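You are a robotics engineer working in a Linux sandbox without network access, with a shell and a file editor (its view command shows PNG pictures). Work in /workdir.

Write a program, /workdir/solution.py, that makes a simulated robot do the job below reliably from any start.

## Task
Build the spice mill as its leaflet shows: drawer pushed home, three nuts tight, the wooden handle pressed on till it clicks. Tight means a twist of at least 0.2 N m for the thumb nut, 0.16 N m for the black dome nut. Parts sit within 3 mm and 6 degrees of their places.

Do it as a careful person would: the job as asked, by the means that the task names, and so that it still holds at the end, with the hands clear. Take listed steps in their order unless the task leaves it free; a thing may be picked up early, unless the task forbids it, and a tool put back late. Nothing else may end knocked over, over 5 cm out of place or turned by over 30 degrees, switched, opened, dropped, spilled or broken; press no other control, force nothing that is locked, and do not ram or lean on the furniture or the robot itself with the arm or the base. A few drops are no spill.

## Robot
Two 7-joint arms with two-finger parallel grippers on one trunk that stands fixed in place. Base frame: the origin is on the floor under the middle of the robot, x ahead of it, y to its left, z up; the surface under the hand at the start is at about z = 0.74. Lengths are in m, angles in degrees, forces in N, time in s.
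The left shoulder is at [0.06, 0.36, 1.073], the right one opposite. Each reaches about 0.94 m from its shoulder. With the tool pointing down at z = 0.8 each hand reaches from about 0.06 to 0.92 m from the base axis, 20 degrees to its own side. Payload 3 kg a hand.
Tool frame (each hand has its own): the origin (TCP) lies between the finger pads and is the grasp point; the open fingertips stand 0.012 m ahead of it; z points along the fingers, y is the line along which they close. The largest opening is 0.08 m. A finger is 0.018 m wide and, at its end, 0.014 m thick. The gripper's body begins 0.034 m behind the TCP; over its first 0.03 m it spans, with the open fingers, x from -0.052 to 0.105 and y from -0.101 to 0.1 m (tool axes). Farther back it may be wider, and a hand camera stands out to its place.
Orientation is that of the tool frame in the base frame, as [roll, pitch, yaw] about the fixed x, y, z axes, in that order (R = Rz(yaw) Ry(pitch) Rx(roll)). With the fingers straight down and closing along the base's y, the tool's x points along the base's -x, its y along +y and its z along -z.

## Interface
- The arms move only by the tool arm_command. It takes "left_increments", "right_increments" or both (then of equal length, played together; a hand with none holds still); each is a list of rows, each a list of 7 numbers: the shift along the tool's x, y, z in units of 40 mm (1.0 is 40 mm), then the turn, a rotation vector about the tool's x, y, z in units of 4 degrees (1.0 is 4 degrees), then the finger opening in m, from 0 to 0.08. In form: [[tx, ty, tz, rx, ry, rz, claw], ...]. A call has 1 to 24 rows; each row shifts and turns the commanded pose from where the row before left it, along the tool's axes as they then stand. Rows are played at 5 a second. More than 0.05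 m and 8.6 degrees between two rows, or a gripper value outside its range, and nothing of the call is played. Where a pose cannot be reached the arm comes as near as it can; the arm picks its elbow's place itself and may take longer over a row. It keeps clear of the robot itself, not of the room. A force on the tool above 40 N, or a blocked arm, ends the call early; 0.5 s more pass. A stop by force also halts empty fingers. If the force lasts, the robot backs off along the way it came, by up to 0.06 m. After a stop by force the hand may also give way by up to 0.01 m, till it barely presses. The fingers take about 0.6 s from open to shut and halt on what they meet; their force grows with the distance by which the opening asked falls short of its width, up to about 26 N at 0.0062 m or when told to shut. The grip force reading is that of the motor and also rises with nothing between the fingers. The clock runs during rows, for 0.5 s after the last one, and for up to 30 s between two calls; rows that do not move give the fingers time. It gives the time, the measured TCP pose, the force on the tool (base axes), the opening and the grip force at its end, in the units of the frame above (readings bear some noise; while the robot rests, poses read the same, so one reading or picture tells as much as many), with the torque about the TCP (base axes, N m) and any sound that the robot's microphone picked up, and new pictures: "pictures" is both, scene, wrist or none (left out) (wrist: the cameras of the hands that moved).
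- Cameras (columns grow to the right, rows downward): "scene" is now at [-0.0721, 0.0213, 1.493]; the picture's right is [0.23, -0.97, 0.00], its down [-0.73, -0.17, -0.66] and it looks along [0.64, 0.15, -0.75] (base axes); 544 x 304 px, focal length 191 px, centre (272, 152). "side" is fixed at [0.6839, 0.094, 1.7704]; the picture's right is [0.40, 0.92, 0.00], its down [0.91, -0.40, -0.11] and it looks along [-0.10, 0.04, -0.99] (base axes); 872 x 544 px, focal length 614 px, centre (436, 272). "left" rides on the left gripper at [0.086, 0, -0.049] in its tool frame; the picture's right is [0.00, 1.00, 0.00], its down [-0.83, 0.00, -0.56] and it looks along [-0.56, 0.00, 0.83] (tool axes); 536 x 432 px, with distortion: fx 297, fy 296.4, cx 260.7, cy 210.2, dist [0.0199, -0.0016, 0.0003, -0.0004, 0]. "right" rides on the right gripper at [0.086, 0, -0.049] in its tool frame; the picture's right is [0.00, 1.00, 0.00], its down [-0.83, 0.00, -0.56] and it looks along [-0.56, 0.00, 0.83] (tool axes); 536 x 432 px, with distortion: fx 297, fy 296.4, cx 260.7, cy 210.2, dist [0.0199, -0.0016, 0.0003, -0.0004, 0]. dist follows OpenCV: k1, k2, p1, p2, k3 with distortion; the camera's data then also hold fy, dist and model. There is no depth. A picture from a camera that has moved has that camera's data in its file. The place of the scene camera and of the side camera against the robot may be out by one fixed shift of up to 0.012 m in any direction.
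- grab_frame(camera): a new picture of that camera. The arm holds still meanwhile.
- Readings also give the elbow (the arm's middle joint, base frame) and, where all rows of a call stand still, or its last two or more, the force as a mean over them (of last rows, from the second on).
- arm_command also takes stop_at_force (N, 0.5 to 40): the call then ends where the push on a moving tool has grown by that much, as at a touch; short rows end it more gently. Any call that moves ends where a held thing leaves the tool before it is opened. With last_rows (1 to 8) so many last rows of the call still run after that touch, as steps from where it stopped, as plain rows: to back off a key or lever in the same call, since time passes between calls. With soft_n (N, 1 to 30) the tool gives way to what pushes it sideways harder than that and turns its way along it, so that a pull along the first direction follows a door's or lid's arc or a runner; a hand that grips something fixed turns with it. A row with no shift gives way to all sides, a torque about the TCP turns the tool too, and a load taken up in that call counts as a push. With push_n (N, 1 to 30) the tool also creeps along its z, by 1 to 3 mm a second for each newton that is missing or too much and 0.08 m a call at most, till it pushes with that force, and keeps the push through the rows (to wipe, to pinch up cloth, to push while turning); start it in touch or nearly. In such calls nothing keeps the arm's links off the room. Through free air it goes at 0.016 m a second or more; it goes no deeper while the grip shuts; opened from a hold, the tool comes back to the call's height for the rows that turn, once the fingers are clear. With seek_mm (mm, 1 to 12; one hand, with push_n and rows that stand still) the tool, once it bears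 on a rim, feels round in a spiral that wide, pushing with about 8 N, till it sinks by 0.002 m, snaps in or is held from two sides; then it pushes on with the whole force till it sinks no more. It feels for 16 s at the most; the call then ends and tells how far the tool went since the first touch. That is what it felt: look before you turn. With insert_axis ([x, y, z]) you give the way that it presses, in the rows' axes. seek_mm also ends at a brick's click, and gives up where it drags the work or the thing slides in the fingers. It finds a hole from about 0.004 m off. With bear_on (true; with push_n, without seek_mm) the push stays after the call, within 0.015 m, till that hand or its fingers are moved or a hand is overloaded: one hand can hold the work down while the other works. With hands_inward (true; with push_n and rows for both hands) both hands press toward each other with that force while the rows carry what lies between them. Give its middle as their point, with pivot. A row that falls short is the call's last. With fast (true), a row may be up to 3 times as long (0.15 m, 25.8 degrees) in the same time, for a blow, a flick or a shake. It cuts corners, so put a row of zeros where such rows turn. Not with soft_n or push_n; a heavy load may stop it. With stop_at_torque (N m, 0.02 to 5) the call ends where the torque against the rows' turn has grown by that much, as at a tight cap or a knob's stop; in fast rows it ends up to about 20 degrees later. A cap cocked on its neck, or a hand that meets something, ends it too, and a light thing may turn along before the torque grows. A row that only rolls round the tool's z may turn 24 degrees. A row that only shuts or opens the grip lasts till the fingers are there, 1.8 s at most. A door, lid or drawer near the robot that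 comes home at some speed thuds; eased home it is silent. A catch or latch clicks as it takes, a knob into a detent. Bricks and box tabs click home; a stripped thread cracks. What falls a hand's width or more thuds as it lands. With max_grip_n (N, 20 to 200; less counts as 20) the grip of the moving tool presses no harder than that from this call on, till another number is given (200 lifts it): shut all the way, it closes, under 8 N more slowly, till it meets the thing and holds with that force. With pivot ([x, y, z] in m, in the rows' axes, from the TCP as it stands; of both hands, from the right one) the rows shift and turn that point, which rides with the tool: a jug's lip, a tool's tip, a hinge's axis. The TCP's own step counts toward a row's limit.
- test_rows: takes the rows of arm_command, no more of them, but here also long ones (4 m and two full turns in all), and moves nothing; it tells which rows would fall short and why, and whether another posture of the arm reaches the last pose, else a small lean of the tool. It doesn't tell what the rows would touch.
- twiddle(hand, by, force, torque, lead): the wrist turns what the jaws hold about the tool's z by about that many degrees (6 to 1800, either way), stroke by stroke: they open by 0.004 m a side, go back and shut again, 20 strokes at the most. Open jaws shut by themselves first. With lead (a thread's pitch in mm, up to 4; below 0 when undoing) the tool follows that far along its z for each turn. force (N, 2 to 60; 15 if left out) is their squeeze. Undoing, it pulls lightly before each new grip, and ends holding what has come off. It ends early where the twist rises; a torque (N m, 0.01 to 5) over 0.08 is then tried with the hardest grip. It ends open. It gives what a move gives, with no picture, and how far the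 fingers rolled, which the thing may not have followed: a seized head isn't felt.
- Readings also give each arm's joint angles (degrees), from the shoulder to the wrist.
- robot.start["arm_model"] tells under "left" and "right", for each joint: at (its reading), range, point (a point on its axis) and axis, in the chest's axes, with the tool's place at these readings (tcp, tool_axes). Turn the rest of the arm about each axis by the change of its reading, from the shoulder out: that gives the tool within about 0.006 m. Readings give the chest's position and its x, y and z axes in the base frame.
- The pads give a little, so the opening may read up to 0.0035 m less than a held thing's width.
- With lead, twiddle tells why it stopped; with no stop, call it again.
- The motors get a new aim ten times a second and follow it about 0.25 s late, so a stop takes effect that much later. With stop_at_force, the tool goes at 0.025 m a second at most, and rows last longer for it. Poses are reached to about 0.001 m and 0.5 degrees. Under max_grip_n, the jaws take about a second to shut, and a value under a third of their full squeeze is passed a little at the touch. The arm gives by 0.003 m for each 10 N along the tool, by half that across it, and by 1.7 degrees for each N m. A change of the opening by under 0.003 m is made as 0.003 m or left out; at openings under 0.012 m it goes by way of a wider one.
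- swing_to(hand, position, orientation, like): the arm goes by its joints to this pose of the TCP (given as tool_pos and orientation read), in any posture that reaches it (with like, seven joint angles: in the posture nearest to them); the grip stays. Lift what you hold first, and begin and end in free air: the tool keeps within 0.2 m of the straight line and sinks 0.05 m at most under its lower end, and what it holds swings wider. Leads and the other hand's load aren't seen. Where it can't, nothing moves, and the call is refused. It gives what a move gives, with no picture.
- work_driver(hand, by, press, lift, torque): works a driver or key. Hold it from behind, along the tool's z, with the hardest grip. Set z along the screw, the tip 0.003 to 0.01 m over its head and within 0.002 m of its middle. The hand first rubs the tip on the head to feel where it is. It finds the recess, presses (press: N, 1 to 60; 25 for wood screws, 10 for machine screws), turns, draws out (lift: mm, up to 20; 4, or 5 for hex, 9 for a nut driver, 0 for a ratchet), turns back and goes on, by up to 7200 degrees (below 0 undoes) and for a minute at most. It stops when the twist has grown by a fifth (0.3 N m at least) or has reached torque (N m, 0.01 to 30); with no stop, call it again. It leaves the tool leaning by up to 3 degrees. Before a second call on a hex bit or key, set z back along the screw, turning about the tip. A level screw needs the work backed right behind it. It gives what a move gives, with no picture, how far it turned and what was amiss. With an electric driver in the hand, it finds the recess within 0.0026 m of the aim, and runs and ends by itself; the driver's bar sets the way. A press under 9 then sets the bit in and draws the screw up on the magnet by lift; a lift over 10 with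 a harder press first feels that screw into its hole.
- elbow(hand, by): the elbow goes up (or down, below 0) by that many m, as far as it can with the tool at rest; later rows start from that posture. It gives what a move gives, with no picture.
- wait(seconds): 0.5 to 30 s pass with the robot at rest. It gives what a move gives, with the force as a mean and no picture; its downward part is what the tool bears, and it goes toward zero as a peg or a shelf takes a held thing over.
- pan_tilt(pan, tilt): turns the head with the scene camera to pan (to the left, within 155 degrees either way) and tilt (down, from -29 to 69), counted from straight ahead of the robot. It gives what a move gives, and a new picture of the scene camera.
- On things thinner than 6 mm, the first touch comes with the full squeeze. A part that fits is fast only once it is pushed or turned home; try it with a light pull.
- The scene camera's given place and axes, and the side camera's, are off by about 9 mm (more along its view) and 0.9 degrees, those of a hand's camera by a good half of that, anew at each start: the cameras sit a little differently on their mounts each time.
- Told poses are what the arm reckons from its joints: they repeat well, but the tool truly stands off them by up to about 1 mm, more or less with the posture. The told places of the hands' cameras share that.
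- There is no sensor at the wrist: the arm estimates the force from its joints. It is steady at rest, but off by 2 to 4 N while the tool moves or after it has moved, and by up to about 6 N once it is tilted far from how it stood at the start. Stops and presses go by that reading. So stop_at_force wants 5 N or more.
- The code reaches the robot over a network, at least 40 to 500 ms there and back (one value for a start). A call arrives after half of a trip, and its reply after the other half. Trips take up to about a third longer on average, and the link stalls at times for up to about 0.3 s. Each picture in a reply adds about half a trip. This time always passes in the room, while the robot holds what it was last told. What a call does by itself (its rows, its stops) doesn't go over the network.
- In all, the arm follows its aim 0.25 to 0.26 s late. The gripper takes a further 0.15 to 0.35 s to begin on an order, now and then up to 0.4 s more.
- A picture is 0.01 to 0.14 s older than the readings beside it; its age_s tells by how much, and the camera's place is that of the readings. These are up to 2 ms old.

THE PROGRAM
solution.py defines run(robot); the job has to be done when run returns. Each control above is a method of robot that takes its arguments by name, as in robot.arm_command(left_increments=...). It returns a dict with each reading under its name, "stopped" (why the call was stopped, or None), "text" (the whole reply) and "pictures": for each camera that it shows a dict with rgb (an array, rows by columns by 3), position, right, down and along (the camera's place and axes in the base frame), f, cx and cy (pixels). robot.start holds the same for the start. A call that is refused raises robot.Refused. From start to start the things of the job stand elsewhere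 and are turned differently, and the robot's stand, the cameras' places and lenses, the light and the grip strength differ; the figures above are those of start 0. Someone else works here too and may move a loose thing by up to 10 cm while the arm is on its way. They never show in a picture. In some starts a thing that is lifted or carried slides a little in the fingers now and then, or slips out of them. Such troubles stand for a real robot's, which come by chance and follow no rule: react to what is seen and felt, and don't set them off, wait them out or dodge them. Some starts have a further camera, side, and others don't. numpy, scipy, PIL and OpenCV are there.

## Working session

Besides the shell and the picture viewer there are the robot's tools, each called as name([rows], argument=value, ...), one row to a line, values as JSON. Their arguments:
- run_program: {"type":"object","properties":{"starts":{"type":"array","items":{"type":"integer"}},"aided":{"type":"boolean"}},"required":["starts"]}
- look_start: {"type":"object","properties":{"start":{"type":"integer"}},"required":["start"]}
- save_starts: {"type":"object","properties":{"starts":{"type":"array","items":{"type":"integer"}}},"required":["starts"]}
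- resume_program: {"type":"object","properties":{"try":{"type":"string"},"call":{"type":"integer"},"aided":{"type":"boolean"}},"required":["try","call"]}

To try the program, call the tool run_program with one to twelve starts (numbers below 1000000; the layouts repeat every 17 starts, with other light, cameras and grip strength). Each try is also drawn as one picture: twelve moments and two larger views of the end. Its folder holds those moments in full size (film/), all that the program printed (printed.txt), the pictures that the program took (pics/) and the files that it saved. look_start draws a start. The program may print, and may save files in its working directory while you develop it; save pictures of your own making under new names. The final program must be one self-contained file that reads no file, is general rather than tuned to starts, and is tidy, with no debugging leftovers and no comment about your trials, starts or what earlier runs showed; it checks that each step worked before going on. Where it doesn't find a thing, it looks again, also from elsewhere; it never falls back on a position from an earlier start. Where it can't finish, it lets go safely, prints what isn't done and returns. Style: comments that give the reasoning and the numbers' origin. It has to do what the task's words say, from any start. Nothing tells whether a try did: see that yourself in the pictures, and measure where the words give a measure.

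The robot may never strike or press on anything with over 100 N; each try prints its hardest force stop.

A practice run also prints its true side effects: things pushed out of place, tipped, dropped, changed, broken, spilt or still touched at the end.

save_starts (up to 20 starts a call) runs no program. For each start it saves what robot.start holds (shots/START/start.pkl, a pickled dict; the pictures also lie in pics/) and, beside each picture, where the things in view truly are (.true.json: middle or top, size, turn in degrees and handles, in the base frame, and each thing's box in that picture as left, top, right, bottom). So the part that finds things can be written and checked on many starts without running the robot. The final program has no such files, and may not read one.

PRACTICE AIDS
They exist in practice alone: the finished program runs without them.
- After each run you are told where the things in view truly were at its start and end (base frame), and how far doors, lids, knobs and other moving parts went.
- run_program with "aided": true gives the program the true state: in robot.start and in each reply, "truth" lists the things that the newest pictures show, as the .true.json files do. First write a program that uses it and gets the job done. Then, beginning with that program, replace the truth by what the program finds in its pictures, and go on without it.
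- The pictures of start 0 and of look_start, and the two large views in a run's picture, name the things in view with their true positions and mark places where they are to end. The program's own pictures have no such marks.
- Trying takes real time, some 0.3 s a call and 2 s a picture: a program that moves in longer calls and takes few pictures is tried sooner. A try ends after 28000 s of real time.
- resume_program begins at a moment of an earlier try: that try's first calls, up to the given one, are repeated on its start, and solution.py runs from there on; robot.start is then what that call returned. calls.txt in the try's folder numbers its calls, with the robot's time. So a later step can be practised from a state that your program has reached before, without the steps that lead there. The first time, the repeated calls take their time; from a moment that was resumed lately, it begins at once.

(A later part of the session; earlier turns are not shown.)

```bash
cd /workdir && cat src/e_view.py src/e_wfit.py src/e_xfind.py
```

```text
# ---------------------------------------------------------------------------
# Pictures.
# ---------------------------------------------------------------------------

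def blur(picture, sigma):
    return cv2.GaussianBlur(picture, (0, 0), sigma)


def sample(picture, pixels, method=cv2.INTER_LINEAR):
    if not pixels.size:
        return np.zeros(pixels.shape[:-1] + picture.shape[2:])
    return cv2.remap(picture, pixels.astype(np.float32), None, method)


def warp(picture, homography, shape, method=cv2.INTER_LINEAR):
    return cv2.warpPerspective(picture, homography, shape[::-1], flags=method | cv2.WARP_INVERSE_MAP)


def likeness(colour, mean, spread):
    """From 0 to 1: how much a colour is that of a material rather than the table's."""
    own, table = (1 / (1 + (((colour - np.float32(m)) / np.float32(s)) ** 2).sum(-1) ** 2 / 25)
                  for m, s in ((mean, spread), BARE))
    return own * own / (own + table)


def doubled(normals):
    x, y = np.moveaxis(normals, -1, 0)
    return np.stack([x * x - y * y, 2 * x * y], -1)


CAMERA = mm(86, 0, -49) @ ry(-34.1) @ rz(90)   # in the tool's frame, as the task gives it
SURVEYED = (0.15, -0.6), (1.05, 0.75)   # corners of what the arms can reach and see


class Grid:
    """Square cells on the table, rows along x and columns along y."""

    def __init__(self, low, high, cell):
        self.low, self.cell = np.array(low, float), cell
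        self.shape = tuple(int(n) for n in np.ceil((np.array(high) - low) / cell))

    def index(self, points):
        cells = np.rint((points[..., :2] - self.low) / self.cell).astype(np.intp)
        return np.clip(cells[..., 0], 0, self.shape[0] - 1), np.clip(cells[..., 1], 0, self.shape[1] - 1)

    def points(self, rows, columns, z=TABLE):
        return np.stack(np.broadcast_arrays(self.low[0] + rows * self.cell, self.low[1] + columns * self.cell, z), -1)


class View:
    """A hand camera's picture, freed of distortion."""

    def __init__(self, picture, arm):
        axes = np.c_[picture["right"], picture["down"], picture["along"]]
        self.arm, self.told = arm, pose(picture["position"], Rotation.from_matrix(axes).as_matrix())
        # The told centre counts from the picture's corner, not from the first pixel's middle.
        self.lens = np.array([[picture["f"], 0, picture["cx"] - 0.5],
                              [0, picture.get("fy", picture["f"]), picture["cy"] - 0.5], [0, 0, 1]])
        rgb = np.asarray(picture["rgb"], np.float32)
        maps = cv2.initUndistortRectifyMap(self.lens, np.array(picture.get("dist", [0] * 5), float), None,
                                           self.lens, rgb.shape[1::-1], cv2.CV_32FC1)
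        self.rgb = np.maximum(cv2.remap(rgb, *maps, cv2.INTER_CUBIC, borderMode=cv2.BORDER_REPLICATE), 0)
        self.clear = cv2.remap(np.ones(rgb.shape[:2], np.uint8), *maps, cv2.INTER_NEAREST)
        for box in fingers(round(arm.opening / MM)).solids:
            corners = self.project(np.array(list(product(*zip(box.low, box.high)))), inv(CAMERA @ arm.mount))
            cv2.fillConvexPoly(self.clear, cv2.convexHull(np.rint(corners).astype(np.int32)), 0)
        self.clear = cv2.erode(self.clear, np.ones((7, 7)), borderValue=0)

    @property
    def pose(self):
        return self.told @ self.arm.mount

    @property
    def eye(self):
        return self.pose[:3, 3]

    @cached_property
    def log(self):
        """Logarithms of the brightness, of red to green and of blue to green."""
        r, g, b = np.log(cv2.split(blur(self.rgb, 0.7) + 4))
        return np.dstack([(r + g + b) / 3, r - g, b - g])

    @cached_property
    def colour(self):
        """The same against the table's, which takes out exposure, colour cast and shade."""
        colour = self.log - np.float32([0, *self.arm.cast])
        wood = norm(colour[..., 1:], axis=2) < 0.07
        colour[..., 0] -= np.median(colour[..., 0][wood] if wood.mean() > 0.02 else colour[..., 0])
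        # Shade is lit by the table, so it is the warmer the darker it is.
        return colour + colour[..., :1] * np.float32([0, 0.14, -0.17])

    @cached_property
    def bare(self):
        """Pixels that have about the table's colour, in light or shade.  Some planks are warmer; paper is cooler."""
        light, red, blue = cv2.split(blur(self.colour, 2))
        return self.clear & (light > -1.5) & (np.hypot(red - 0.012, 0.6 * blue + 0.015) < 0.075 + 0.05 * np.clip(-light, 0, 1))

    @cached_property
    def ridges(self):
        """Edges as vectors of twice their normal's angle, about 1 long for faint and strong ones alike."""
        r, g, b = cv2.split(self.rgb / np.exp(np.float32([self.arm.cast[0], 0, self.arm.cast[1]])))
        light, xx, yy, xy = blur((r + g + b) / 3, 0.9), 0, 0, 0
        # Grain and shadows change the brightness alone, so a change of colour counts for more.
        for channel, least in (light, 0.015), (blur(r - g, 1.3), 0.003), (blur(b - g, 1.3), 0.005):
            dx, dy = (cv2.Sobel(channel, -1, a, 1 - a, scale=1 / 8) for a in (1, 0))
            noise = 2 * np.median(dx * dx + dy * dy) + (least * light) ** 2
            xx, yy, xy = xx + dx * dx / noise, yy + dy * dy / noise, xy + dx * dy / noise
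        return np.dstack([xx - yy, 2 * xy]) / (1.5 * blur(xx + yy, 2) + 3)[..., None]

    @cached_property
    def pattern(self):
        """Light and dark at half size, with the same contrast wherever there is any."""
        light = blur(self.log[..., 0], 1.5)[::2, ::2]
        light -= blur(light, 4)
        return light / np.sqrt(blur(light ** 2, 4) + 0.02 ** 2) * self.clear[::2, ::2]

    def shows(self, points):
        return sample(self.clear, self.project(points)[None], cv2.INTER_NEAREST)[0] > 0

    def project(self, points, into=None):
        p = apply(inv(self.pose) if into is None else into, points) @ self.lens.T
        return p[..., :2] / np.maximum(p[..., 2:], 1e-3)

    def plane(self, grid, z):
        """The homography from a grid's columns and rows at a height to the pixels."""
        return self.lens @ inv(self.pose)[:3] @ [[0, grid.cell, grid.low[0]], [grid.cell, 0, grid.low[1]], [0, 0, z], [0, 0, 1]]

    def from_above(self, picture, grid, z=TABLE, method=cv2.INTER_LINEAR):
        """The picture as it falls on a level plane."""
        return warp(picture, self.plane(grid, z), grid.shape, method)


def calibrate(arm, views):
    """Finds how the camera sits on the hand: only then does the table's grain coincide in all views."""
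    arm.cast = np.median([view.log[..., 1:] for view in views], (0, 1, 2))
    for cell, sigma in (6, 5), (4, 2.5), (2, 1), (2, 0.7):
        grid = Grid(*SURVEYED, cell * MM)
        light = [view.colour[..., 0] for view in views]
        grain = [np.tanh((blur(each, sigma) - blur(each, 3 * sigma)) / 0.15) for each in light]
        seen = np.array([view.from_above(cv2.erode(view.bare, np.ones((9, 9))), grid) for view in views], "f")
        seen *= seen.sum(0) > 1

        def misfit(mount):
            arm.mount = mount
            maps = np.array([view.from_above(each, grid) for view, each in zip(views, grain)])
            return seen * (maps - (seen * maps).sum(0) / np.maximum(seen.sum(0), 1))

        for _ in range(4):
            mount, steps = arm.mount, np.diag([0.5, 0.5, 0.5, 1.5, 1.5, 1.5]) * sigma * MM
            error = misfit(mount)
            # Patches that disagree are things of the table's colour standing on it.
            unrest = blur((error ** 2).sum(0), 3) / (blur(seen.sum(0), 3) + 1e-6)
            weight = (seen / (1 + (unrest / np.median(unrest[seen.any(0)])) ** 2))[seen > 0]
            slopes = np.array([(misfit(mount @ twist(d)) - misfit(mount @ twist(-d)))[seen > 0] / 2 for d in steps])
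            change = np.linalg.solve(slopes * weight @ slopes.T + 1e-6 * np.eye(6), -slopes * weight @ error[seen > 0])
            arm.mount = mount @ twist(change @ steps)
# ---------------------------------------------------------------------------
# Measuring: a thing's pose is changed until its edges lie on the pictures'.
# ---------------------------------------------------------------------------

def hidden(points, eye, things):
    """Which of the points the things hide from the eye."""
    covered = np.zeros(len(points), bool)
    for thing in things:
        p, e = np.split(apply(inv(thing.pose), np.vstack([points, eye])), [-1])
        way = unit(e - p) + 1e-9
        a, b = (thing.shape.low - p) / way, (thing.shape.high - p) / way
        enter, leave = np.maximum(np.minimum(a, b).max(1), 0.8 * MM), np.maximum(a, b).min(1)
        k = (enter < leave) & ~covered
        if k.any():
            depth = enter[k, None] + (leave - enter)[k, None] * np.linspace(0, 1, 32) ** 1.5
            covered[k] = (thing.shape.distance(p[k, None] + depth[..., None] * way[k, None], 0.1 * MM) < -0.03 * MM).any(1)
    return covered


def edges_toward(thing, eye):
    """The thing's sharp edges and the rims of its curved faces: points, and steps along them."""
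    curved = thing.shape.curved
    sight = unit(apply(inv(thing.pose), eye[None]) - curved[:, :3])
    along = np.cross(sight, curved[:, 3:])
    rim = np.abs((sight * curved[:, 3:]).sum(1)) < np.radians(3) * norm(along, axis=1)
    rows = np.vstack([thing.shape.edges, np.c_[curved[rim, :3], unit(along[rim])]])
    return np.c_[apply(thing.pose, rows[:, :3]), rows[:, 3:] @ thing.pose[:3, :3].T * thing.shape.step]


def skin_toward(thing, eye):
    """Points of the faces that are turned to the eye, and their colours' numbers."""
    skin = thing.shape.skin
    points = apply(thing.pose, skin[:, :3])
    facing = (unit(eye - points) * (skin[:, 3:6] @ thing.pose[:3, :3].T)).sum(1) > 0.4
    facing &= skin[:, 6] < len(COLOURS)
    return points[facing], skin[facing, 6].astype(int)


class Outline:
    """The edges of some things that a view should show."""

    def __init__(self, things, view, others):
        rows = np.vstack([edges_toward(thing, view.eye) for thing in things])
        rows = rows[view.shows(rows[:, :3])]
        rows = rows[~hidden(rows[:, :3], view.eye, [*things, *others])]
        along = view.project(rows[:, :3] + rows[:, 3:]) - view.project(rows[:, :3])
        self.view, self.points, self.normals = view, rows[:, :3], unit(along[:, ::-1] * [1, -1])
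        self.weights = np.minimum(norm(along, axis=1), 4)   # the pixels that each point stands for

    def strength(self, pixels, k=slice(None)):
        return (sample(self.view.ridges, pixels, cv2.INTER_CUBIC) * doubled(self.normals[k])).sum(-1)

    def support(self, changes):
        """The length of edge in the picture that each change of pose would explain."""
        every = 1 + len(self.points) // 150
        k = slice(None, None, every)
        return every * np.clip(self.strength(self.view.project(apply(changes, self.points[k])), k), 0, 1) @ self.weights[k]

    def offsets(self, pixels, reach):
        """How far along each normal the picture's edge lies, and how clear it is."""
        steps = np.arange(-reach, reach + 0.1, 0.25)[:, None]
        strength = self.strength(pixels + steps[..., None] * self.normals)
        best = np.argmax(strength * np.exp(-0.5 * (steps / reach) ** 2), 0)
        peak = np.take_along_axis(strength, best[None], 0)[0]
        return steps[best, 0], np.clip(peak - 0.15, 0, 0.7) * (np.abs(steps[best, 0]) < reach)


SCATTER = np.random.default_rng(0).normal(size=(7500, 6))


def fit(things, views, doubt, others=(), frame=None):
    """Moves the things as one onto their edges.  `doubt` is how far off they may be along and
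    about the axes, in mm and degrees: those of `frame`, or else level ones through their middle."""
    frame = shift(*things[0].middle) if frame is None else frame
    scale = np.r_[np.multiply(doubt[:3], MM), np.radians(doubt[3:])]
    poses, x = [thing.pose for thing in things], np.zeros(6)

    def change(x):
        return frame @ twist(x * scale) @ inv(frame)

    def outlines():
        for thing, T in zip(things, poses):
            thing.pose = change(x) @ T
        return [each for each in (Outline(things, view, others) for view in views) if len(each.points)], inv(change(x))

    seen, undo = outlines()
    if not seen:
        return
    length = sum(each.weights.sum() for each in seen)
    # A single view is a close one, where a millimetre is many pixels: it needs the most trials.
    best, count = x[None], len(SCATTER) // len(views) ** 2
    for breadth in 1.6 if len(views) == 1 else 1, 0.4, 0.15:
        trials = np.vstack([best, np.resize(best, (count, 6)) + breadth * SCATTER[:count]])
        merit = sum(each.support(change(trials) @ undo) for each in seen) / length - 0.004 * (trials ** 2).sum(1)
        best, count = trials[np.argsort(-merit)[:1 + count // 400]], max(300, count // 3)
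    x = best[0]
    seen, undo = outlines()
    for reach in 3, 2.5, 2, 1.5, 1.5:
        normal, pull = np.eye(6), -x
        nudged = change(x + np.vstack([np.zeros(6), 0.01 * np.eye(6)])) @ undo
        for each in seen:
            pixels = each.view.project(apply(nudged, each.points))
            slopes = ((pixels[1:] - pixels[0]) * each.normals).sum(-1) / 0.01
            offset, clarity = each.offsets(pixels[0], reach)
            # About ten pixels of an edge make one measurement that is good to a pixel.
            weight = each.weights * clarity / 5 / (1 + (2 * offset / reach) ** 2)
            normal, pull = normal + slopes * weight @ slopes.T, pull + slopes * weight @ offset
        x = x + np.linalg.solve(normal, pull)
    for thing, T in zip(things, poses):
        thing.pose = change(x) @ T
    first = things[0]
    if tilt_of(first.pose) < 8 and first.middle[2] - first.shape.middle[2] < TABLE + 2.5 * MM and len(things) == 1:
        # What is all but flat on the table is flat.
        first.pose = shift(*first.middle[:2], TABLE) @ rz(yaw_of(first.pose)) @ shift(*-first.shape.middle[:2])


CONVINCING = 0.2   # parts score 0.3 to 0.8; knots, shadows and print stay under this


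def evidence(things, views, others=(), trust=0.0):
    """From 0 to 1: how well the views bear out the things' edges and each of their colours.  Shade
    falsifies colours from close by, so for what is expected some of that is taken on trust."""
    edge, length, alike, count = 0, 0, np.zeros(len(COLOURS)), np.zeros(len(COLOURS))
    for view in views:
        outline = Outline(things, view, others)
        edge, length = edge + outline.support(np.eye(4)[None])[0], length + outline.weights.sum()
        points, colours = map(np.concatenate, zip(*(skin_toward(thing, view.eye) for thing in things)))
        seen = view.shows(points) & ~hidden(points, view.eye, [*things, *others])
        means, spreads = np.array(list(COLOURS.values()))[colours[seen]].swapaxes(0, 1)
        np.add.at(alike, colours[seen], likeness(sample(view.colour, view.project(points[seen])[None])[0], means, spreads))
        np.add.at(count, colours[seen], 1)
    weight = np.minimum(count, 20 * len(views))   # a small knob tells as much as a long wall
    return edge / (length + 30) * (trust + (1 - trust) * weight @ (alike / np.maximum(count, 1)) / (weight.sum() + 1))


def openness(case, views):
    """Votes that the case's +x is its open end.  The opening shows the grey floor between walnut
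    walls; the closed end is as red in the middle as at its sides."""
    wall = np.array(list(product([72], (-38, -10, 10, 38), (18, 24, 30)))) * MM
    votes = 0
    for view, end in product(views, (1, -1)):
        points = apply(case.pose, wall * [end, 1, 1])
        facing = end * unit(view.eye - points.mean(0)) @ case.pose[:3, 0]
        if facing > 0.25 and view.shows(points).all():
            red = np.median(sample(blur(view.colour, 1), view.project(points)[None])[0, :, 1].reshape(4, 3), 1)
            votes += end * facing * np.sign(red[[0, 3]].mean() - red[1:3].mean() - 0.2)
    return votes
# ---------------------------------------------------------------------------
# Finding.  The views are laid over each other on level planes; a thing's edges
# and colours coincide only on the plane at their own height.
# ---------------------------------------------------------------------------

def remembered(method):
    """Keeps a method's results for as long as its object lives."""
    @wraps(method)
    def recall(self, *key):
        memory = vars(self).setdefault(method.__name__ + "_memory", {})
        if key not in memory:
            memory[key] = method(self, *key)
        return memory[key]
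    return recall


def some(rows, number):
    return np.random.default_rng(0).permutation(rows)[:number]


def disc(radius):
    return (np.hypot(*np.ogrid[-int(radius):int(radius) + 1, -int(radius):int(radius) + 1]) <= radius).astype(np.uint8)


def heights(things, grid):
    """How far the things rise above the table in each cell."""
    top = np.zeros(grid.shape, np.float32)
    for thing in things:
        points = apply(thing.pose, thing.shape.dust)
        np.maximum.at(top, grid.index(points), (points[:, 2] - TABLE).astype(np.float32))
    return top


def overlap(a, b, depth=2 * MM):
    """Whether two things cannot both be where they are thought to be."""
    if norm(a.middle - b.middle) > a.shape.radius + b.shape.radius:
        return False
    small, large = sorted((a, b), key=lambda thing: thing.shape.radius)
    points = apply(inv(large.pose) @ small.pose, small.shape.skin[:, :3])
    return (large.shape.distance(points, MM) < -depth).mean() > 0.05


def nearest_views(views, thing, number=5):
    views = [view for view in views if view.shows(thing.middle[None])[0]]
    return sorted(views, key=lambda view: norm(view.eye - thing.middle))[:number]


def template(kind, rest):
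    """What shows of a part from above: its edges, its colours, a ring of table round it, and a narrow halo at half its height."""
    thing, eye = Thing(kind, rest), np.array([0, 0, 5.0])
    edges, (skin, colours) = edges_toward(thing, eye), skin_toward(thing, eye)
    edges = edges[(np.abs(unit(edges[:, 3:])[:, 2]) < 0.5) & ~hidden(edges[:, :3], eye, [thing])]
    skin = np.c_[skin, colours][~hidden(skin, eye, [thing])]
    ring = np.mgrid[-0.1:0.1:4 * MM, -0.1:0.1:4 * MM, :1].reshape(3, -1).T
    gap = norm(ring[:, None, :2] - apply(rest, kind.shape.skin[:, :3])[:, :2], axis=2).min(1)
    return (some(edges, 80), np.vstack([some(skin[skin[:, 3] == n], 24) for n in set(colours)]),
            some(ring[(gap > 7 * MM) & (gap < 16 * MM)], 32), some(ring[(gap > 5 * MM) & (gap < 9 * MM)], 32) + [0, 0, thing.middle[2]])


class Finder:
    LEVEL, WAYS, RIM = 4 * MM, 8, 56   # between planes; edge directions; cells round the grid

    def __init__(self, views, low, high):
        self.views, self.grid = views, Grid(low, high, 2 * MM)
        self.bare = self.total([view.bare for view in views], 0) > 0.25 * self.count(0)

    @remembered
    def marks(self, view, feature):
        """Where a view shows a material, or an edge whose normal has a certain direction on the table."""
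        if feature in COLOURS:
            marks = likeness(view.colour, *COLOURS[feature])
        else:
            angle = 2 * np.radians(yaw_of(view.pose) - feature * 180 / self.WAYS)
            marks = np.clip(view.ridges @ np.float32([np.cos(angle), np.sin(angle)]), 0, 1)
        return (255 * marks * view.clear).astype(np.uint8)

    def total(self, pictures, level):
        return sum(view.from_above(picture, self.grid, TABLE + level * self.LEVEL).astype(np.float32)
                   for view, picture in zip(self.views, pictures))

    @remembered
    def count(self, level):
        return self.total([view.clear for view in self.views], level) + 0.5

    @remembered
    def layer(self, level, feature):
        mean = self.total([self.marks(view, feature) for view in self.views], level) / self.count(level)
        return np.pad(mean.astype(np.uint16), self.RIM)

    def agreement(self, points, features, layer):
        """For each cell, the mean of the features at these points round it."""
        rows, columns = self.grid.shape
        total = np.zeros(self.grid.shape, np.uint16)
        cells = np.rint(points / [self.grid.cell, self.grid.cell, self.LEVEL]).astype(int) + [self.RIM, self.RIM, 0]
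        for (i, j, level), feature in zip(cells, features):
            total += layer(level, feature)[i:i + rows, j:j + columns]
        return total.astype(np.float32) / (255 * len(points))

    def guesses(self, kind, rest, covered):
        """The likeliest poses of a part in one way of lying, each with its merit and the bareness round it."""
        edges, skin, ring, halo = template(kind, rest)
        bare = np.pad(255 * np.uint16(self.bare | cv2.dilate(covered, disc(7))), self.RIM)
        period = 360 if 1 < tilt_of(rest) < 179 else kind.period or 1
        best, best_yaw, best_alone = np.zeros((3, *self.grid.shape), np.float32)
        for yaw in np.arange(0, period, np.degrees(4 * MM / kind.shape.radius)):
            T, ways = rz(yaw), np.degrees(np.arctan2(edges[:, 4], edges[:, 3])) + yaw + 90
            # What looks like a part on the leaflet, the wall or another thing has no bare table
            # round it, and its colour goes on beyond its outline.
            alone = np.clip(3 * self.agreement(apply(T, ring), ring, lambda *_: bare) - 1.25, 0.1, 1)
            alone *= np.clip(1.5 - 2.3 * self.agreement(apply(T, halo), [kind.shape.matt[0].colour] * len(halo), self.layer), 0.1, 1)
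            merit = (alone * self.agreement(apply(T, edges[:, :3]), np.rint(ways * self.WAYS / 180) % self.WAYS, self.layer)
                     * self.agreement(apply(T, skin[:, :3]), [list(COLOURS)[int(n)] for n in skin[:, 3]], self.layer))
            better = merit > best
            best[better], best_yaw[better], best_alone[better] = merit[better], yaw, alone[better]
        best[cv2.dilate(covered, disc(2)) > 0] = 0
        for _ in range(16):
            i, j = np.unravel_index(np.argmax(best), best.shape)
            yield best[i, j], best_alone[i, j], Thing(kind, shift(*self.grid.points(i, j)) @ rz(best_yaw[i, j]) @ rest)
            cv2.circle(best, (int(j), int(i)), 6, 0, -1)

    def find(self, kind, taken):
        """The candidate that the views bear out best and that is none of the things taken, or None."""
        covered = np.uint8(heights(taken, self.grid) > 0)
        guesses = sorted((guess for rest in kind.rests for guess in self.guesses(kind, rest, covered)), key=lambda g: -g[0])
        guesses = [(alone * evidence([thing], nearest_views(self.views, thing, 3), taken), alone, thing)
                   for merit, alone, thing in guesses[:24]
                   if merit > 0.4 * guesses[0][0] and not any(overlap(thing, other, 4 * MM) for other in taken)]
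        best, found = kind.least, None
        for _, alone, thing in sorted(guesses, key=lambda guess: -guess[0])[:3 + len(kind.rests)]:
            views = nearest_views(self.views, thing)
            fit([thing], views, kind.doubt, taken)
            merit = alone * evidence([thing], views, taken)
            if merit > best and not any(overlap(thing, other) for other in taken):
                best, found = merit, thing
        return found
```

```bash
cd /workdir && cat src/f_arm.py src/g_room.py
```

```text
# ---------------------------------------------------------------------------
# The arms.  Link lengths and joint ranges are those of robot.start["arm_model"].
# ---------------------------------------------------------------------------

UPPER_ARM = np.array([0.0825, 0, 0.316])
FOREARM = np.array([-0.0825, 0, 0.384])
WRIST, HAND = 0.088, 0.207
JOINT_RANGE = np.array([[-164, 164], [-99, 99], [-164, 164], [6, 174], [-164, 164], [-33, 179], [-209, 119]])

# Balls (x, y, z, radius in mm) that cover the right arm's links, by the frame they ride on.  The left arm is its mirror image.
BALLS = {
    0: [(0, 0, 130, 65), (0, 0, 210, 65)],
    1: [(-82, 0, -60, 65), (0, -55, 0, 62), (0, 55, 0, 62)],
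    2: [(-82, 0, 90, 62), (-82, 0, 170, 62)],
    3: [(0, 55, -160, 48), (0, 85, -110, 35), (0, 90, -60, 38), (0, 80, 0, 55)],
    4: [(0, 0, 0, 58), (-88, 0, -25, 55), (-88, 0, 25, 52)],
    5: [(0, 0, -135, 50), (0, -58, -120, 36), (0, 58, -120, 36)],
}
HAND_BALLS = np.array([(0, -55, -65, 55), (0, 55, -65, 55), (80, 0, -50, 35), (0, 0, -10, 35)]) * MM
COMPASS = unit(np.array([d for d in product((-1, 0, 1), (-1, 0, 1), (-1, 0)) if any(d)]))

# The gripper, from the task's figures and the hand cameras' view of the fingers.
PALM = Shape([Box((-28, 28), (-102, 102), (-100, -34)), Box((-52, -28), (-22, 22), (-100, -55)),
              Box((28, 68), (-12, 12), (-62, -34)), Box((68, 107), (-18, 18), (-72, -32))], step=6)
PALM_POINTS = np.vstack([PALM.skin[:, :3], PALM.edges[::2, :3]])
FINGER = [((-9, 9), (0, 14), (-6, 12)), ((-10, 10), (7, 21), (-15, -6)),
          ((-10, 10), (12, 27), (-24, -15)), ((-10, 10), (18, 33), (-34, -24))]


@lru_cache(None)
def fingers(opening):
    """The shape of both fingers at an opening in whole mm."""
    return Shape([Box(x, sorted(side * (opening / 2 + np.array(y))), z)
                  for x, y, z in FINGER for side in (-1, 1)], step=5)


def finger_points(opening):
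    return fingers(round(opening / MM)).edges[:, :3]


def placed(balls, frame):
    centres = apply(frame, balls[:, :3])
    return np.concatenate([centres, np.broadcast_to(balls[:, 3:], centres[..., :1].shape)], -1)


class Arm:
    def __init__(self, robot, side):
        self.robot, self.side, self.reading = robot, side, robot.start
        self.outward = 1 if side == "left" else -1
        # The left arm counts its odd joints the other way round.
        self.signs = np.where(np.arange(7) % 2, 1, -self.outward)
        self.tool, self.claw = self.read_tool, self.opening
        self.shoulder = np.zeros(3)
        self.shoulder = self.tool[:3, 3] - self.frames(self.joints)[-1][:3, 3]
        self.park = shift(0.3, 0.36 * self.outward, 1.15) @ DOWN
        self.park_joints = min(self.postures(self.park), key=self.strain)
        self.mount, self.cast = np.eye(4), None   # the camera's true place against its told one, and its colour cast
        self.cameras = []                         # its told places against the tool's
        self.load = self.grasp = None             # the thing held, and how
        self.exit = None                          # the opening and the pose by which to leave a tight place
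        self.heard = False

    @property
    def read_tool(self):
        rotation = Rotation.from_euler("xyz", self.reading[self.side + "_orientation"], degrees=True)
        return pose(self.reading[self.side + "_tool_pos"], rotation.as_matrix())

    @property
    def joints(self):
        return np.array(self.reading[self.side + "_joint angles"])

    @property
    def opening(self):
        return self.reading[self.side + "_gripper_width"]

    def frames(self, joints):
        """Upper arm, elbow before and after its joint, wrist likewise, and tool."""
        q = joints * self.signs
        frames = [shift(*self.shoulder) @ rz(q[..., 0]) @ ry(q[..., 1])]
        frames.append(frames[-1] @ rz(q[..., 2]) @ shift(*UPPER_ARM))
        frames.append(frames[-1] @ ry(q[..., 3]))
        frames.append(frames[-1] @ shift(*FOREARM) @ rz(q[..., 4]))
        frames.append(frames[-1] @ ry(q[..., 5]))
        frames.append(frames[-1] @ shift(-WRIST) @ rz(q[..., 6]) @ shift(z=HAND))
        return frames

    def balls(self, joints):
        frames = self.frames(joints)
        return np.concatenate([placed(np.array(balls) * MM * [1, -self.outward, 1, 1], frames[k])
                               for k, balls in BALLS.items()], -2)

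    def bulk(self, joints):
        return np.concatenate([self.balls(joints), placed(HAND_BALLS, self.frames(joints)[-1])], -2)

    def postures(self, tool):
        """All postures that reach a pose, in closed form for each angle of the last joint."""
        q7 = np.arange(*JOINT_RANGE[6], 2.0) * self.signs[6]
        wrist = tool @ shift(z=-HAND) @ rz(-q7) @ shift(WRIST)
        reach = np.einsum("nji,nj->ni", wrist[:, :3, :3], wrist[:, :3, 3] - self.shoulder)
        a, b = norm(UPPER_ARM), norm(FOREARM)
        with np.errstate(invalid="ignore"):
            q4 = np.degrees(np.arccos(((reach ** 2).sum(1) - a * a - b * b) / (2 * a * b))
                            + np.arctan2(*UPPER_ARM[::2]) - np.arctan2(*FOREARM[::2]))
            along = (ry(-q4)[:, :3, :3] @ UPPER_ARM + FOREARM)[:, 2]
            half = np.degrees(np.arccos(along / np.hypot(reach[:, 0], reach[:, 2])))
        found = []
        for bend, flip in product((1, -1), repeat=2):
            q6 = np.degrees(np.arctan2(-reach[:, 0], reach[:, 2])) + bend * half
            x, y, _ = np.einsum("nij,nj->in", ry(q6)[:, :3, :3], reach)
            q5 = 180 - np.degrees(np.arctan2(y, x))
            R = wrist @ ry(-q6) @ rz(-q5) @ ry(-q4)
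            q123 = np.degrees([np.arctan2(flip * R[:, 1, 2], flip * R[:, 0, 2]),
                               flip * np.arccos(np.clip(R[:, 2, 2], -1, 1)),
                               np.arctan2(flip * R[:, 2, 1], -flip * R[:, 2, 0])])
            found.append(np.c_[q123.T, q4, q5, q6, q7] * self.signs)
        middle = JOINT_RANGE.mean(1)
        q = middle + wrap(np.vstack(found) - middle)
        # Rows need some play at each joint; at 26 degrees the elbow is straight.
        return q[(self.play(q) > 6).all(1) & (q[:, 3] > 42)]

    def follow(self, joints, tool):
        """For each of these postures the nearest that reaches the pose; NaN where none is near."""
        postures = np.vstack([self.postures(tool), np.full(7, 1e3)])
        nearest = postures[norm(joints[..., None, :] - postures, axis=-1).argmin(-1)]
        return np.where(np.abs(nearest - joints).max(-1, keepdims=True) < 60, nearest, np.nan)

    @staticmethod
    def play(joints):
        return np.minimum(joints - JOINT_RANGE[:, 0], JOINT_RANGE[:, 1] - joints)

    def strain(self, joints):
        """Small for an upright elbow that is well bent, and joints far from their ends."""
        ease = ((joints[..., [0, 2, 4]] / [90, 45, 140]) ** 2).sum(-1)
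        cramp = (np.maximum(0, 1 - self.play(joints) / 25) ** 2).sum(-1)
        return ease + 2 * cramp + np.maximum(0, (70 - joints[..., 3]) / 20) ** 2

    def call(self, control, **arguments):
        try:
            self.reading = getattr(self.robot, control)(**arguments)
        except self.robot.Refused as refusal:
            raise Refusal(f"the {self.side} arm refused: {refusal}") from None
        self.tool = self.read_tool
        self.heard |= any(word in str(self.reading.get("heard")) for word in ("snap", "click"))
        if self.load and self.opening < self.grasp.width / 2:
            name, self.load = self.load.name, None
            raise Trouble(f"the {name} slipped out of the fingers")
        return self.reading["stopped"]

    def swing(self, joints, tool, halvings=2):
        """swing_to has its own idea of what is clear; where it finds no way, it is led along this one by halves."""
        angles = Rotation.from_matrix(tool[:3, :3]).as_euler("xyz", degrees=True)
        try:
            if self.call("swing_to", hand=self.side, position=tool[:3, 3].tolist(), orientation=angles.tolist(), like=joints.tolist()):
                raise Trouble(f"the {self.side} arm's swing ended early: {self.reading['stopped']}")
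        except Refusal:
            if not halvings:
                raise
            middle = (self.joints + joints) / 2
            self.swing(middle, self.frames(middle)[-1], halvings - 1)
            self.swing(joints, tool, halvings - 1)

    def rows(self, poses, **options):
        """Plays the steps from pose to pose; returns why they stopped, if they did."""
        steps = [inv(a) @ b for a, b in zip(poses, poses[1:])]
        rows = [[*(s[:3, 3] / 0.04).tolist(), *(np.degrees(rotvec(s)) / 4).tolist(), self.claw] for s in steps]
        for first in range(0, len(rows), 24):
            if self.call("arm_command", **{self.side + "_increments": rows[first:first + 24]}, **options):
                return self.reading["stopped"]
        if apart(self.tool, poses[-1]) < 1.5 * MM:   # steps are truer than the reading, which is noisy
            self.tool = poses[-1]
        return None

    def line(self, goal, step=12 * MM, **options):
        return self.rows([self.tool, *steps_to(self.tool, goal, step), goal], **options)

    def move(self, goal, step=12 * MM):
        """A straight move through free air."""
        if self.line(goal, step) or apart(self.tool, goal) > 8 * MM:
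            raise Trouble(f"the {self.side} arm fell short of its aim: {self.reading['stopped']}")

    def feel(self, goal, step=2 * MM, force=6):
        """A slow move that ends at a touch; returns how far short of the goal it ended."""
        self.line(goal, step, stop_at_force=force)
        return apart(self.tool, goal)

    def grip(self, opening):
        if abs(opening - self.claw) > MM or abs(opening - self.opening) > 3 * MM:
            self.claw = float(np.clip(opening, 0, 0.08))
            self.rows([self.tool] * 2)
        return self.opening

    def leave(self):
        """Backs out of a tight place, letting go of all but a load."""
        if self.exit:
            (opening, goal), self.exit = self.exit, None
            if not self.load:
                self.grip(opening)
            self.move(goal)

    def look(self):
        """A picture.  The camera's told place is steadier than the tool's, so it gives the tool's too."""
        view = View(self.robot.grab_frame(camera=self.side)["pictures"][self.side], self)
        offset = inv(self.read_tool @ CAMERA) @ view.told
        self.cameras.append(np.r_[offset[:3, 3], rotvec(offset)])
        self.tool = view.told @ inv(CAMERA @ twist(np.mean(self.cameras, 0)))
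        return view
# ---------------------------------------------------------------------------
# The room, as a map of heights above the table.
# ---------------------------------------------------------------------------

GRID = Grid(*SURVEYED, 2 * MM)
CEILING = 0.27   # nothing on the table is taller; the hands start above this


def depths(view, views):
    """For each pixel the depth at which its pattern matches that of two or more neighbouring views, else 0."""
    near = sorted(views, key=lambda other: apart(other.pose, view.pose) + 0.3 * norm(other.pose[:3, 2] - view.pose[:3, 2]))[1:6]
    best, found, half = np.ones_like(view.pattern), np.zeros_like(view.pattern), np.diag([0.5, 0.5, 1])
    for nearness in np.linspace(1 / 0.16, 1 / 0.6, 80):
        total = 0
        for other in near:
            T = inv(other.pose) @ view.pose
            homography = half @ other.lens @ (T[:3, :3] + np.outer(T[:3, 3], [0, 0, nearness])) @ inv(half @ view.lens)
            total = total + warp(other.pattern, homography, best.shape)
        match = blur(total * view.pattern, 5)
        found[match > best], best = 1 / nearness, np.maximum(match, best)
    return cv2.resize(cv2.erode(found, disc(4)), view.clear.shape[::-1], interpolation=cv2.INTER_NEAREST)


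def scenery(views, things):
    """Where the table is, and the heights of all that is no part of the kit.
    The air is free wherever a camera saw through it, to the bare table or to a matched pattern."""
    known = cv2.dilate(np.uint8(heights(things, GRID) > 0), disc(10))
    bare, seen = (sum(view.from_above(getattr(view, mask), GRID).astype(int) for view in views) for mask in ("bare", "clear"))
    # Patches of the table's colour on other things are small, and so are knots and the gaps between planks.
    table = np.uint8(bare > 0.5 * seen) | known
    for change, radius in (cv2.MORPH_OPEN, 4), (cv2.MORPH_CLOSE, 6), (cv2.MORPH_OPEN, 12):
        table = cv2.morphologyEx(table, change, disc(radius))
    labels = cv2.connectedComponents(table)[1]
    table = np.uint8(labels == np.bincount(labels[labels > 0]).argmax())
    top, points = np.full(GRID.shape, CEILING, np.float32), GRID.points(*np.indices(GRID.shape))
    for view in views:
        on_table = warp(table, inv(view.plane(GRID, TABLE)), view.clear.shape)
        free = depths(view, views) - 6 * MM if (view.clear > on_table).mean() > 0.2 else np.zeros(on_table.shape, "f")
        free = np.where(on_table, np.float32(cv2.erode(view.bare, disc(2))), free * view.clear)
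        depth = np.float32((points - view.eye) @ view.pose[:3, 2])
        for z in np.arange(0, CEILING, 0.01):
            limit = view.from_above(free, GRID, TABLE + z, cv2.INTER_NEAREST)
            top[(limit > np.abs(depth + z * view.pose[2, 2])) & (top > z)] = z
    top[(table > 0) & (top < 0.05)] = 0
    top = cv2.dilate(top * (1 - known), disc(1)) * (1 - known)
    top[:int(np.median(table.argmax(0))) + 12] = 0   # between the robot and the table
    top[:, table.sum(0) < 0.1 / GRID.cell] = 2       # beside the table there may be a wall
    return table > 0, top


class Way:
    """How an arm gets to work: it swings to `hover`, arriving in the posture `joints`, and goes on straight to `tool`."""

    def __init__(self, arm, joints, hover, tool, opening, cost):
        self.arm, self.joints, self.hover, self.tool, self.opening, self.cost = arm, joints, hover, tool, opening, cost


def cheapest(ways):
    return min(filter(None, ways), key=lambda way: way.cost, default=None)


class Relief:
    """Tests of what stays clear of the room and of the other arm.  Margins are in mm."""

    def __init__(self, top, arms, luck):
        top[0, np.abs(GRID.points(0, np.arange(GRID.shape[1]))[:, 1]) < 0.2] = 0.4   # the trunk
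        self.top, self.luck = top, luck
        self.rivals = {arm: other.bulk(other.park_joints) for arm, other in (arms, arms[::-1])}

    @remembered
    def grown(self, margin):
        return cv2.dilate(self.top, disc(margin * MM / GRID.cell + 0.5))

    def clears(self, points, beside, above):
        return (points[..., 2] - TABLE - above * MM > self.grown(beside)[GRID.index(points)]).all(-1)

    def clears_arm(self, arm, joints, hand=True, margin=20):
        balls = arm.balls(np.nan_to_num(joints))
        skin = (balls[..., None, :3] + balls[..., None, 3:] * COMPASS).reshape(len(joints), -1, 3)
        own, rival = (arm.bulk(np.nan_to_num(joints)) if hand else balls)[:, :, None], self.rivals[arm]
        gap = norm(own[..., :3] - rival[:, :3], axis=-1) - own[..., 3] - rival[:, 3]
        return np.isfinite(joints).all(1) & self.clears(skin, margin, margin / 2) & (gap > 0.75 * margin * MM).all((1, 2))

    def tightness(self, poses, opening):
        """A cost for how close the hand comes to things along the poses."""
        path = np.array([poses[0]] + [between(a, b, share) for a, b in zip(poses, poses[1:]) for share in (0.33, 0.67, 1)])
        tips, palm = (apply(path, points).reshape(-1, 3) for points in (finger_points(opening), PALM_POINTS))
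        if not (self.clears(tips, 2, 0.3) and self.clears(palm, 4, 2.5)):
            return np.inf
        return np.dot([1.5, 1.5, 0.5], [not self.clears(*test) for test in ((tips, 6, 0.3), (palm, 10, 3), (palm, 20, 3))])

    def way(self, arm, poses, opening, cost=0.0, tool=None, hand=True):
        """The easiest way for an arm along the poses, or None.  It works at the last one, or else at `tool`."""
        cost += self.tightness(poses, opening)
        joints = arm.postures(poses[0]) if cost < np.inf else []
        if not len(joints):
            return None
        far = ((joints - arm.joints) ** 2).sum(1) / 250 ** 2
        best = np.argsort(arm.strain(joints) + far)[:24]
        track = joints = joints[best]
        strain = np.zeros(len(joints))
        for T in poses:
            track = arm.follow(track, T)
            strain = np.where(self.clears_arm(arm, track, hand), np.maximum(strain, arm.strain(track)), np.inf)
            if strain.min() == np.inf:
                return None
        k = np.argmin(strain + far[best])
        return Way(arm, joints[k], poses[0], poses[-1] if tool is None else tool, opening, cost + strain[k] + far[best][k] + self.luck())

    def swings(self, arm, a, b, body, wary):
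        """Whether the swing between two postures is clear.  Unless wary, it may leave a place tighter than the margins."""
        path = np.linspace(a, b, 50)
        if not (self.clears_arm(arm, path) if wary else self.clears_arm(arm, path[8:], margin=2)).all():
            return False
        tools = arm.frames(path)[-1]
        at = tools[:, :3, 3]
        # swing_to refuses to stray by 0.2 m from the straight line or to sink by 0.05 m.
        return (norm(at - np.linspace(at[0], at[-1], 50), axis=1).max() < 0.17 and at[:, 2].min() > at[[0, -1], 2].min() - 0.04
                and self.clears(apply(tools, body), *((14, 12) if wary else (3, 3))).all())

    def route(self, arm, joints, goal, body):
        """The lowest clear way to a posture: a pose to rise to, and the postures to swing through.
        Where no single swing is clear, a tree of swings is grown through random postures on the way."""
        starts, ends, dice = [(arm.joints, arm.tool)], [(joints, goal)], np.random.default_rng(0)
        for stops, z in product((starts, ends), (0.025, 0.025, 0.03, 0.04, 0.05, 0.06)):
            q, T = stops[-1]
            stops.append((arm.follow(q, shift(z=z) @ T), shift(z=z) @ T))
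        ends[1:] = [(q, T) for q, T in ends[1:] if self.swings(arm, joints, q, body, False)]
        for wary in True, False:
            for (a, start), (b, end) in sorted(product(starts, ends), key=lambda pair: pair[0][1][2, 3] + pair[1][1][2, 3]):
                if self.swings(arm, a, b, body, wary):
                    return start, [(b, end), (joints, goal)]
            tree = [(start, [(a, start)]) for a, start in starts if np.isfinite(a).all()]
            for breadth in np.linspace(0, 40, 400):
                q = arm.joints + dice.uniform(0.1, 0.9) * (joints - arm.joints) + dice.normal(0, breadth, 7)
                T = arm.frames(q)[-1]
                if arm.play(q).min() < 6 or q[3] < 42 or T[2, 2] > -0.3 or not self.swings(arm, q, q, body, True):
                    continue
                for start, stops in sorted(tree, key=lambda branch: norm(branch[1][-1][0] - q) + 60 * len(branch[1]))[:12]:
                    if self.swings(arm, stops[-1][0], q, body, wary):
                        for b, end in ends:
                            if self.swings(arm, b, q, body, wary):
                                return start, [*stops[1:], (q, T), (b, end), (joints, goal)]
                        tree.append((start, [*stops, (q, T)]))
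                        break
        raise Trouble(f"the {arm.side} arm finds no clear way")
```

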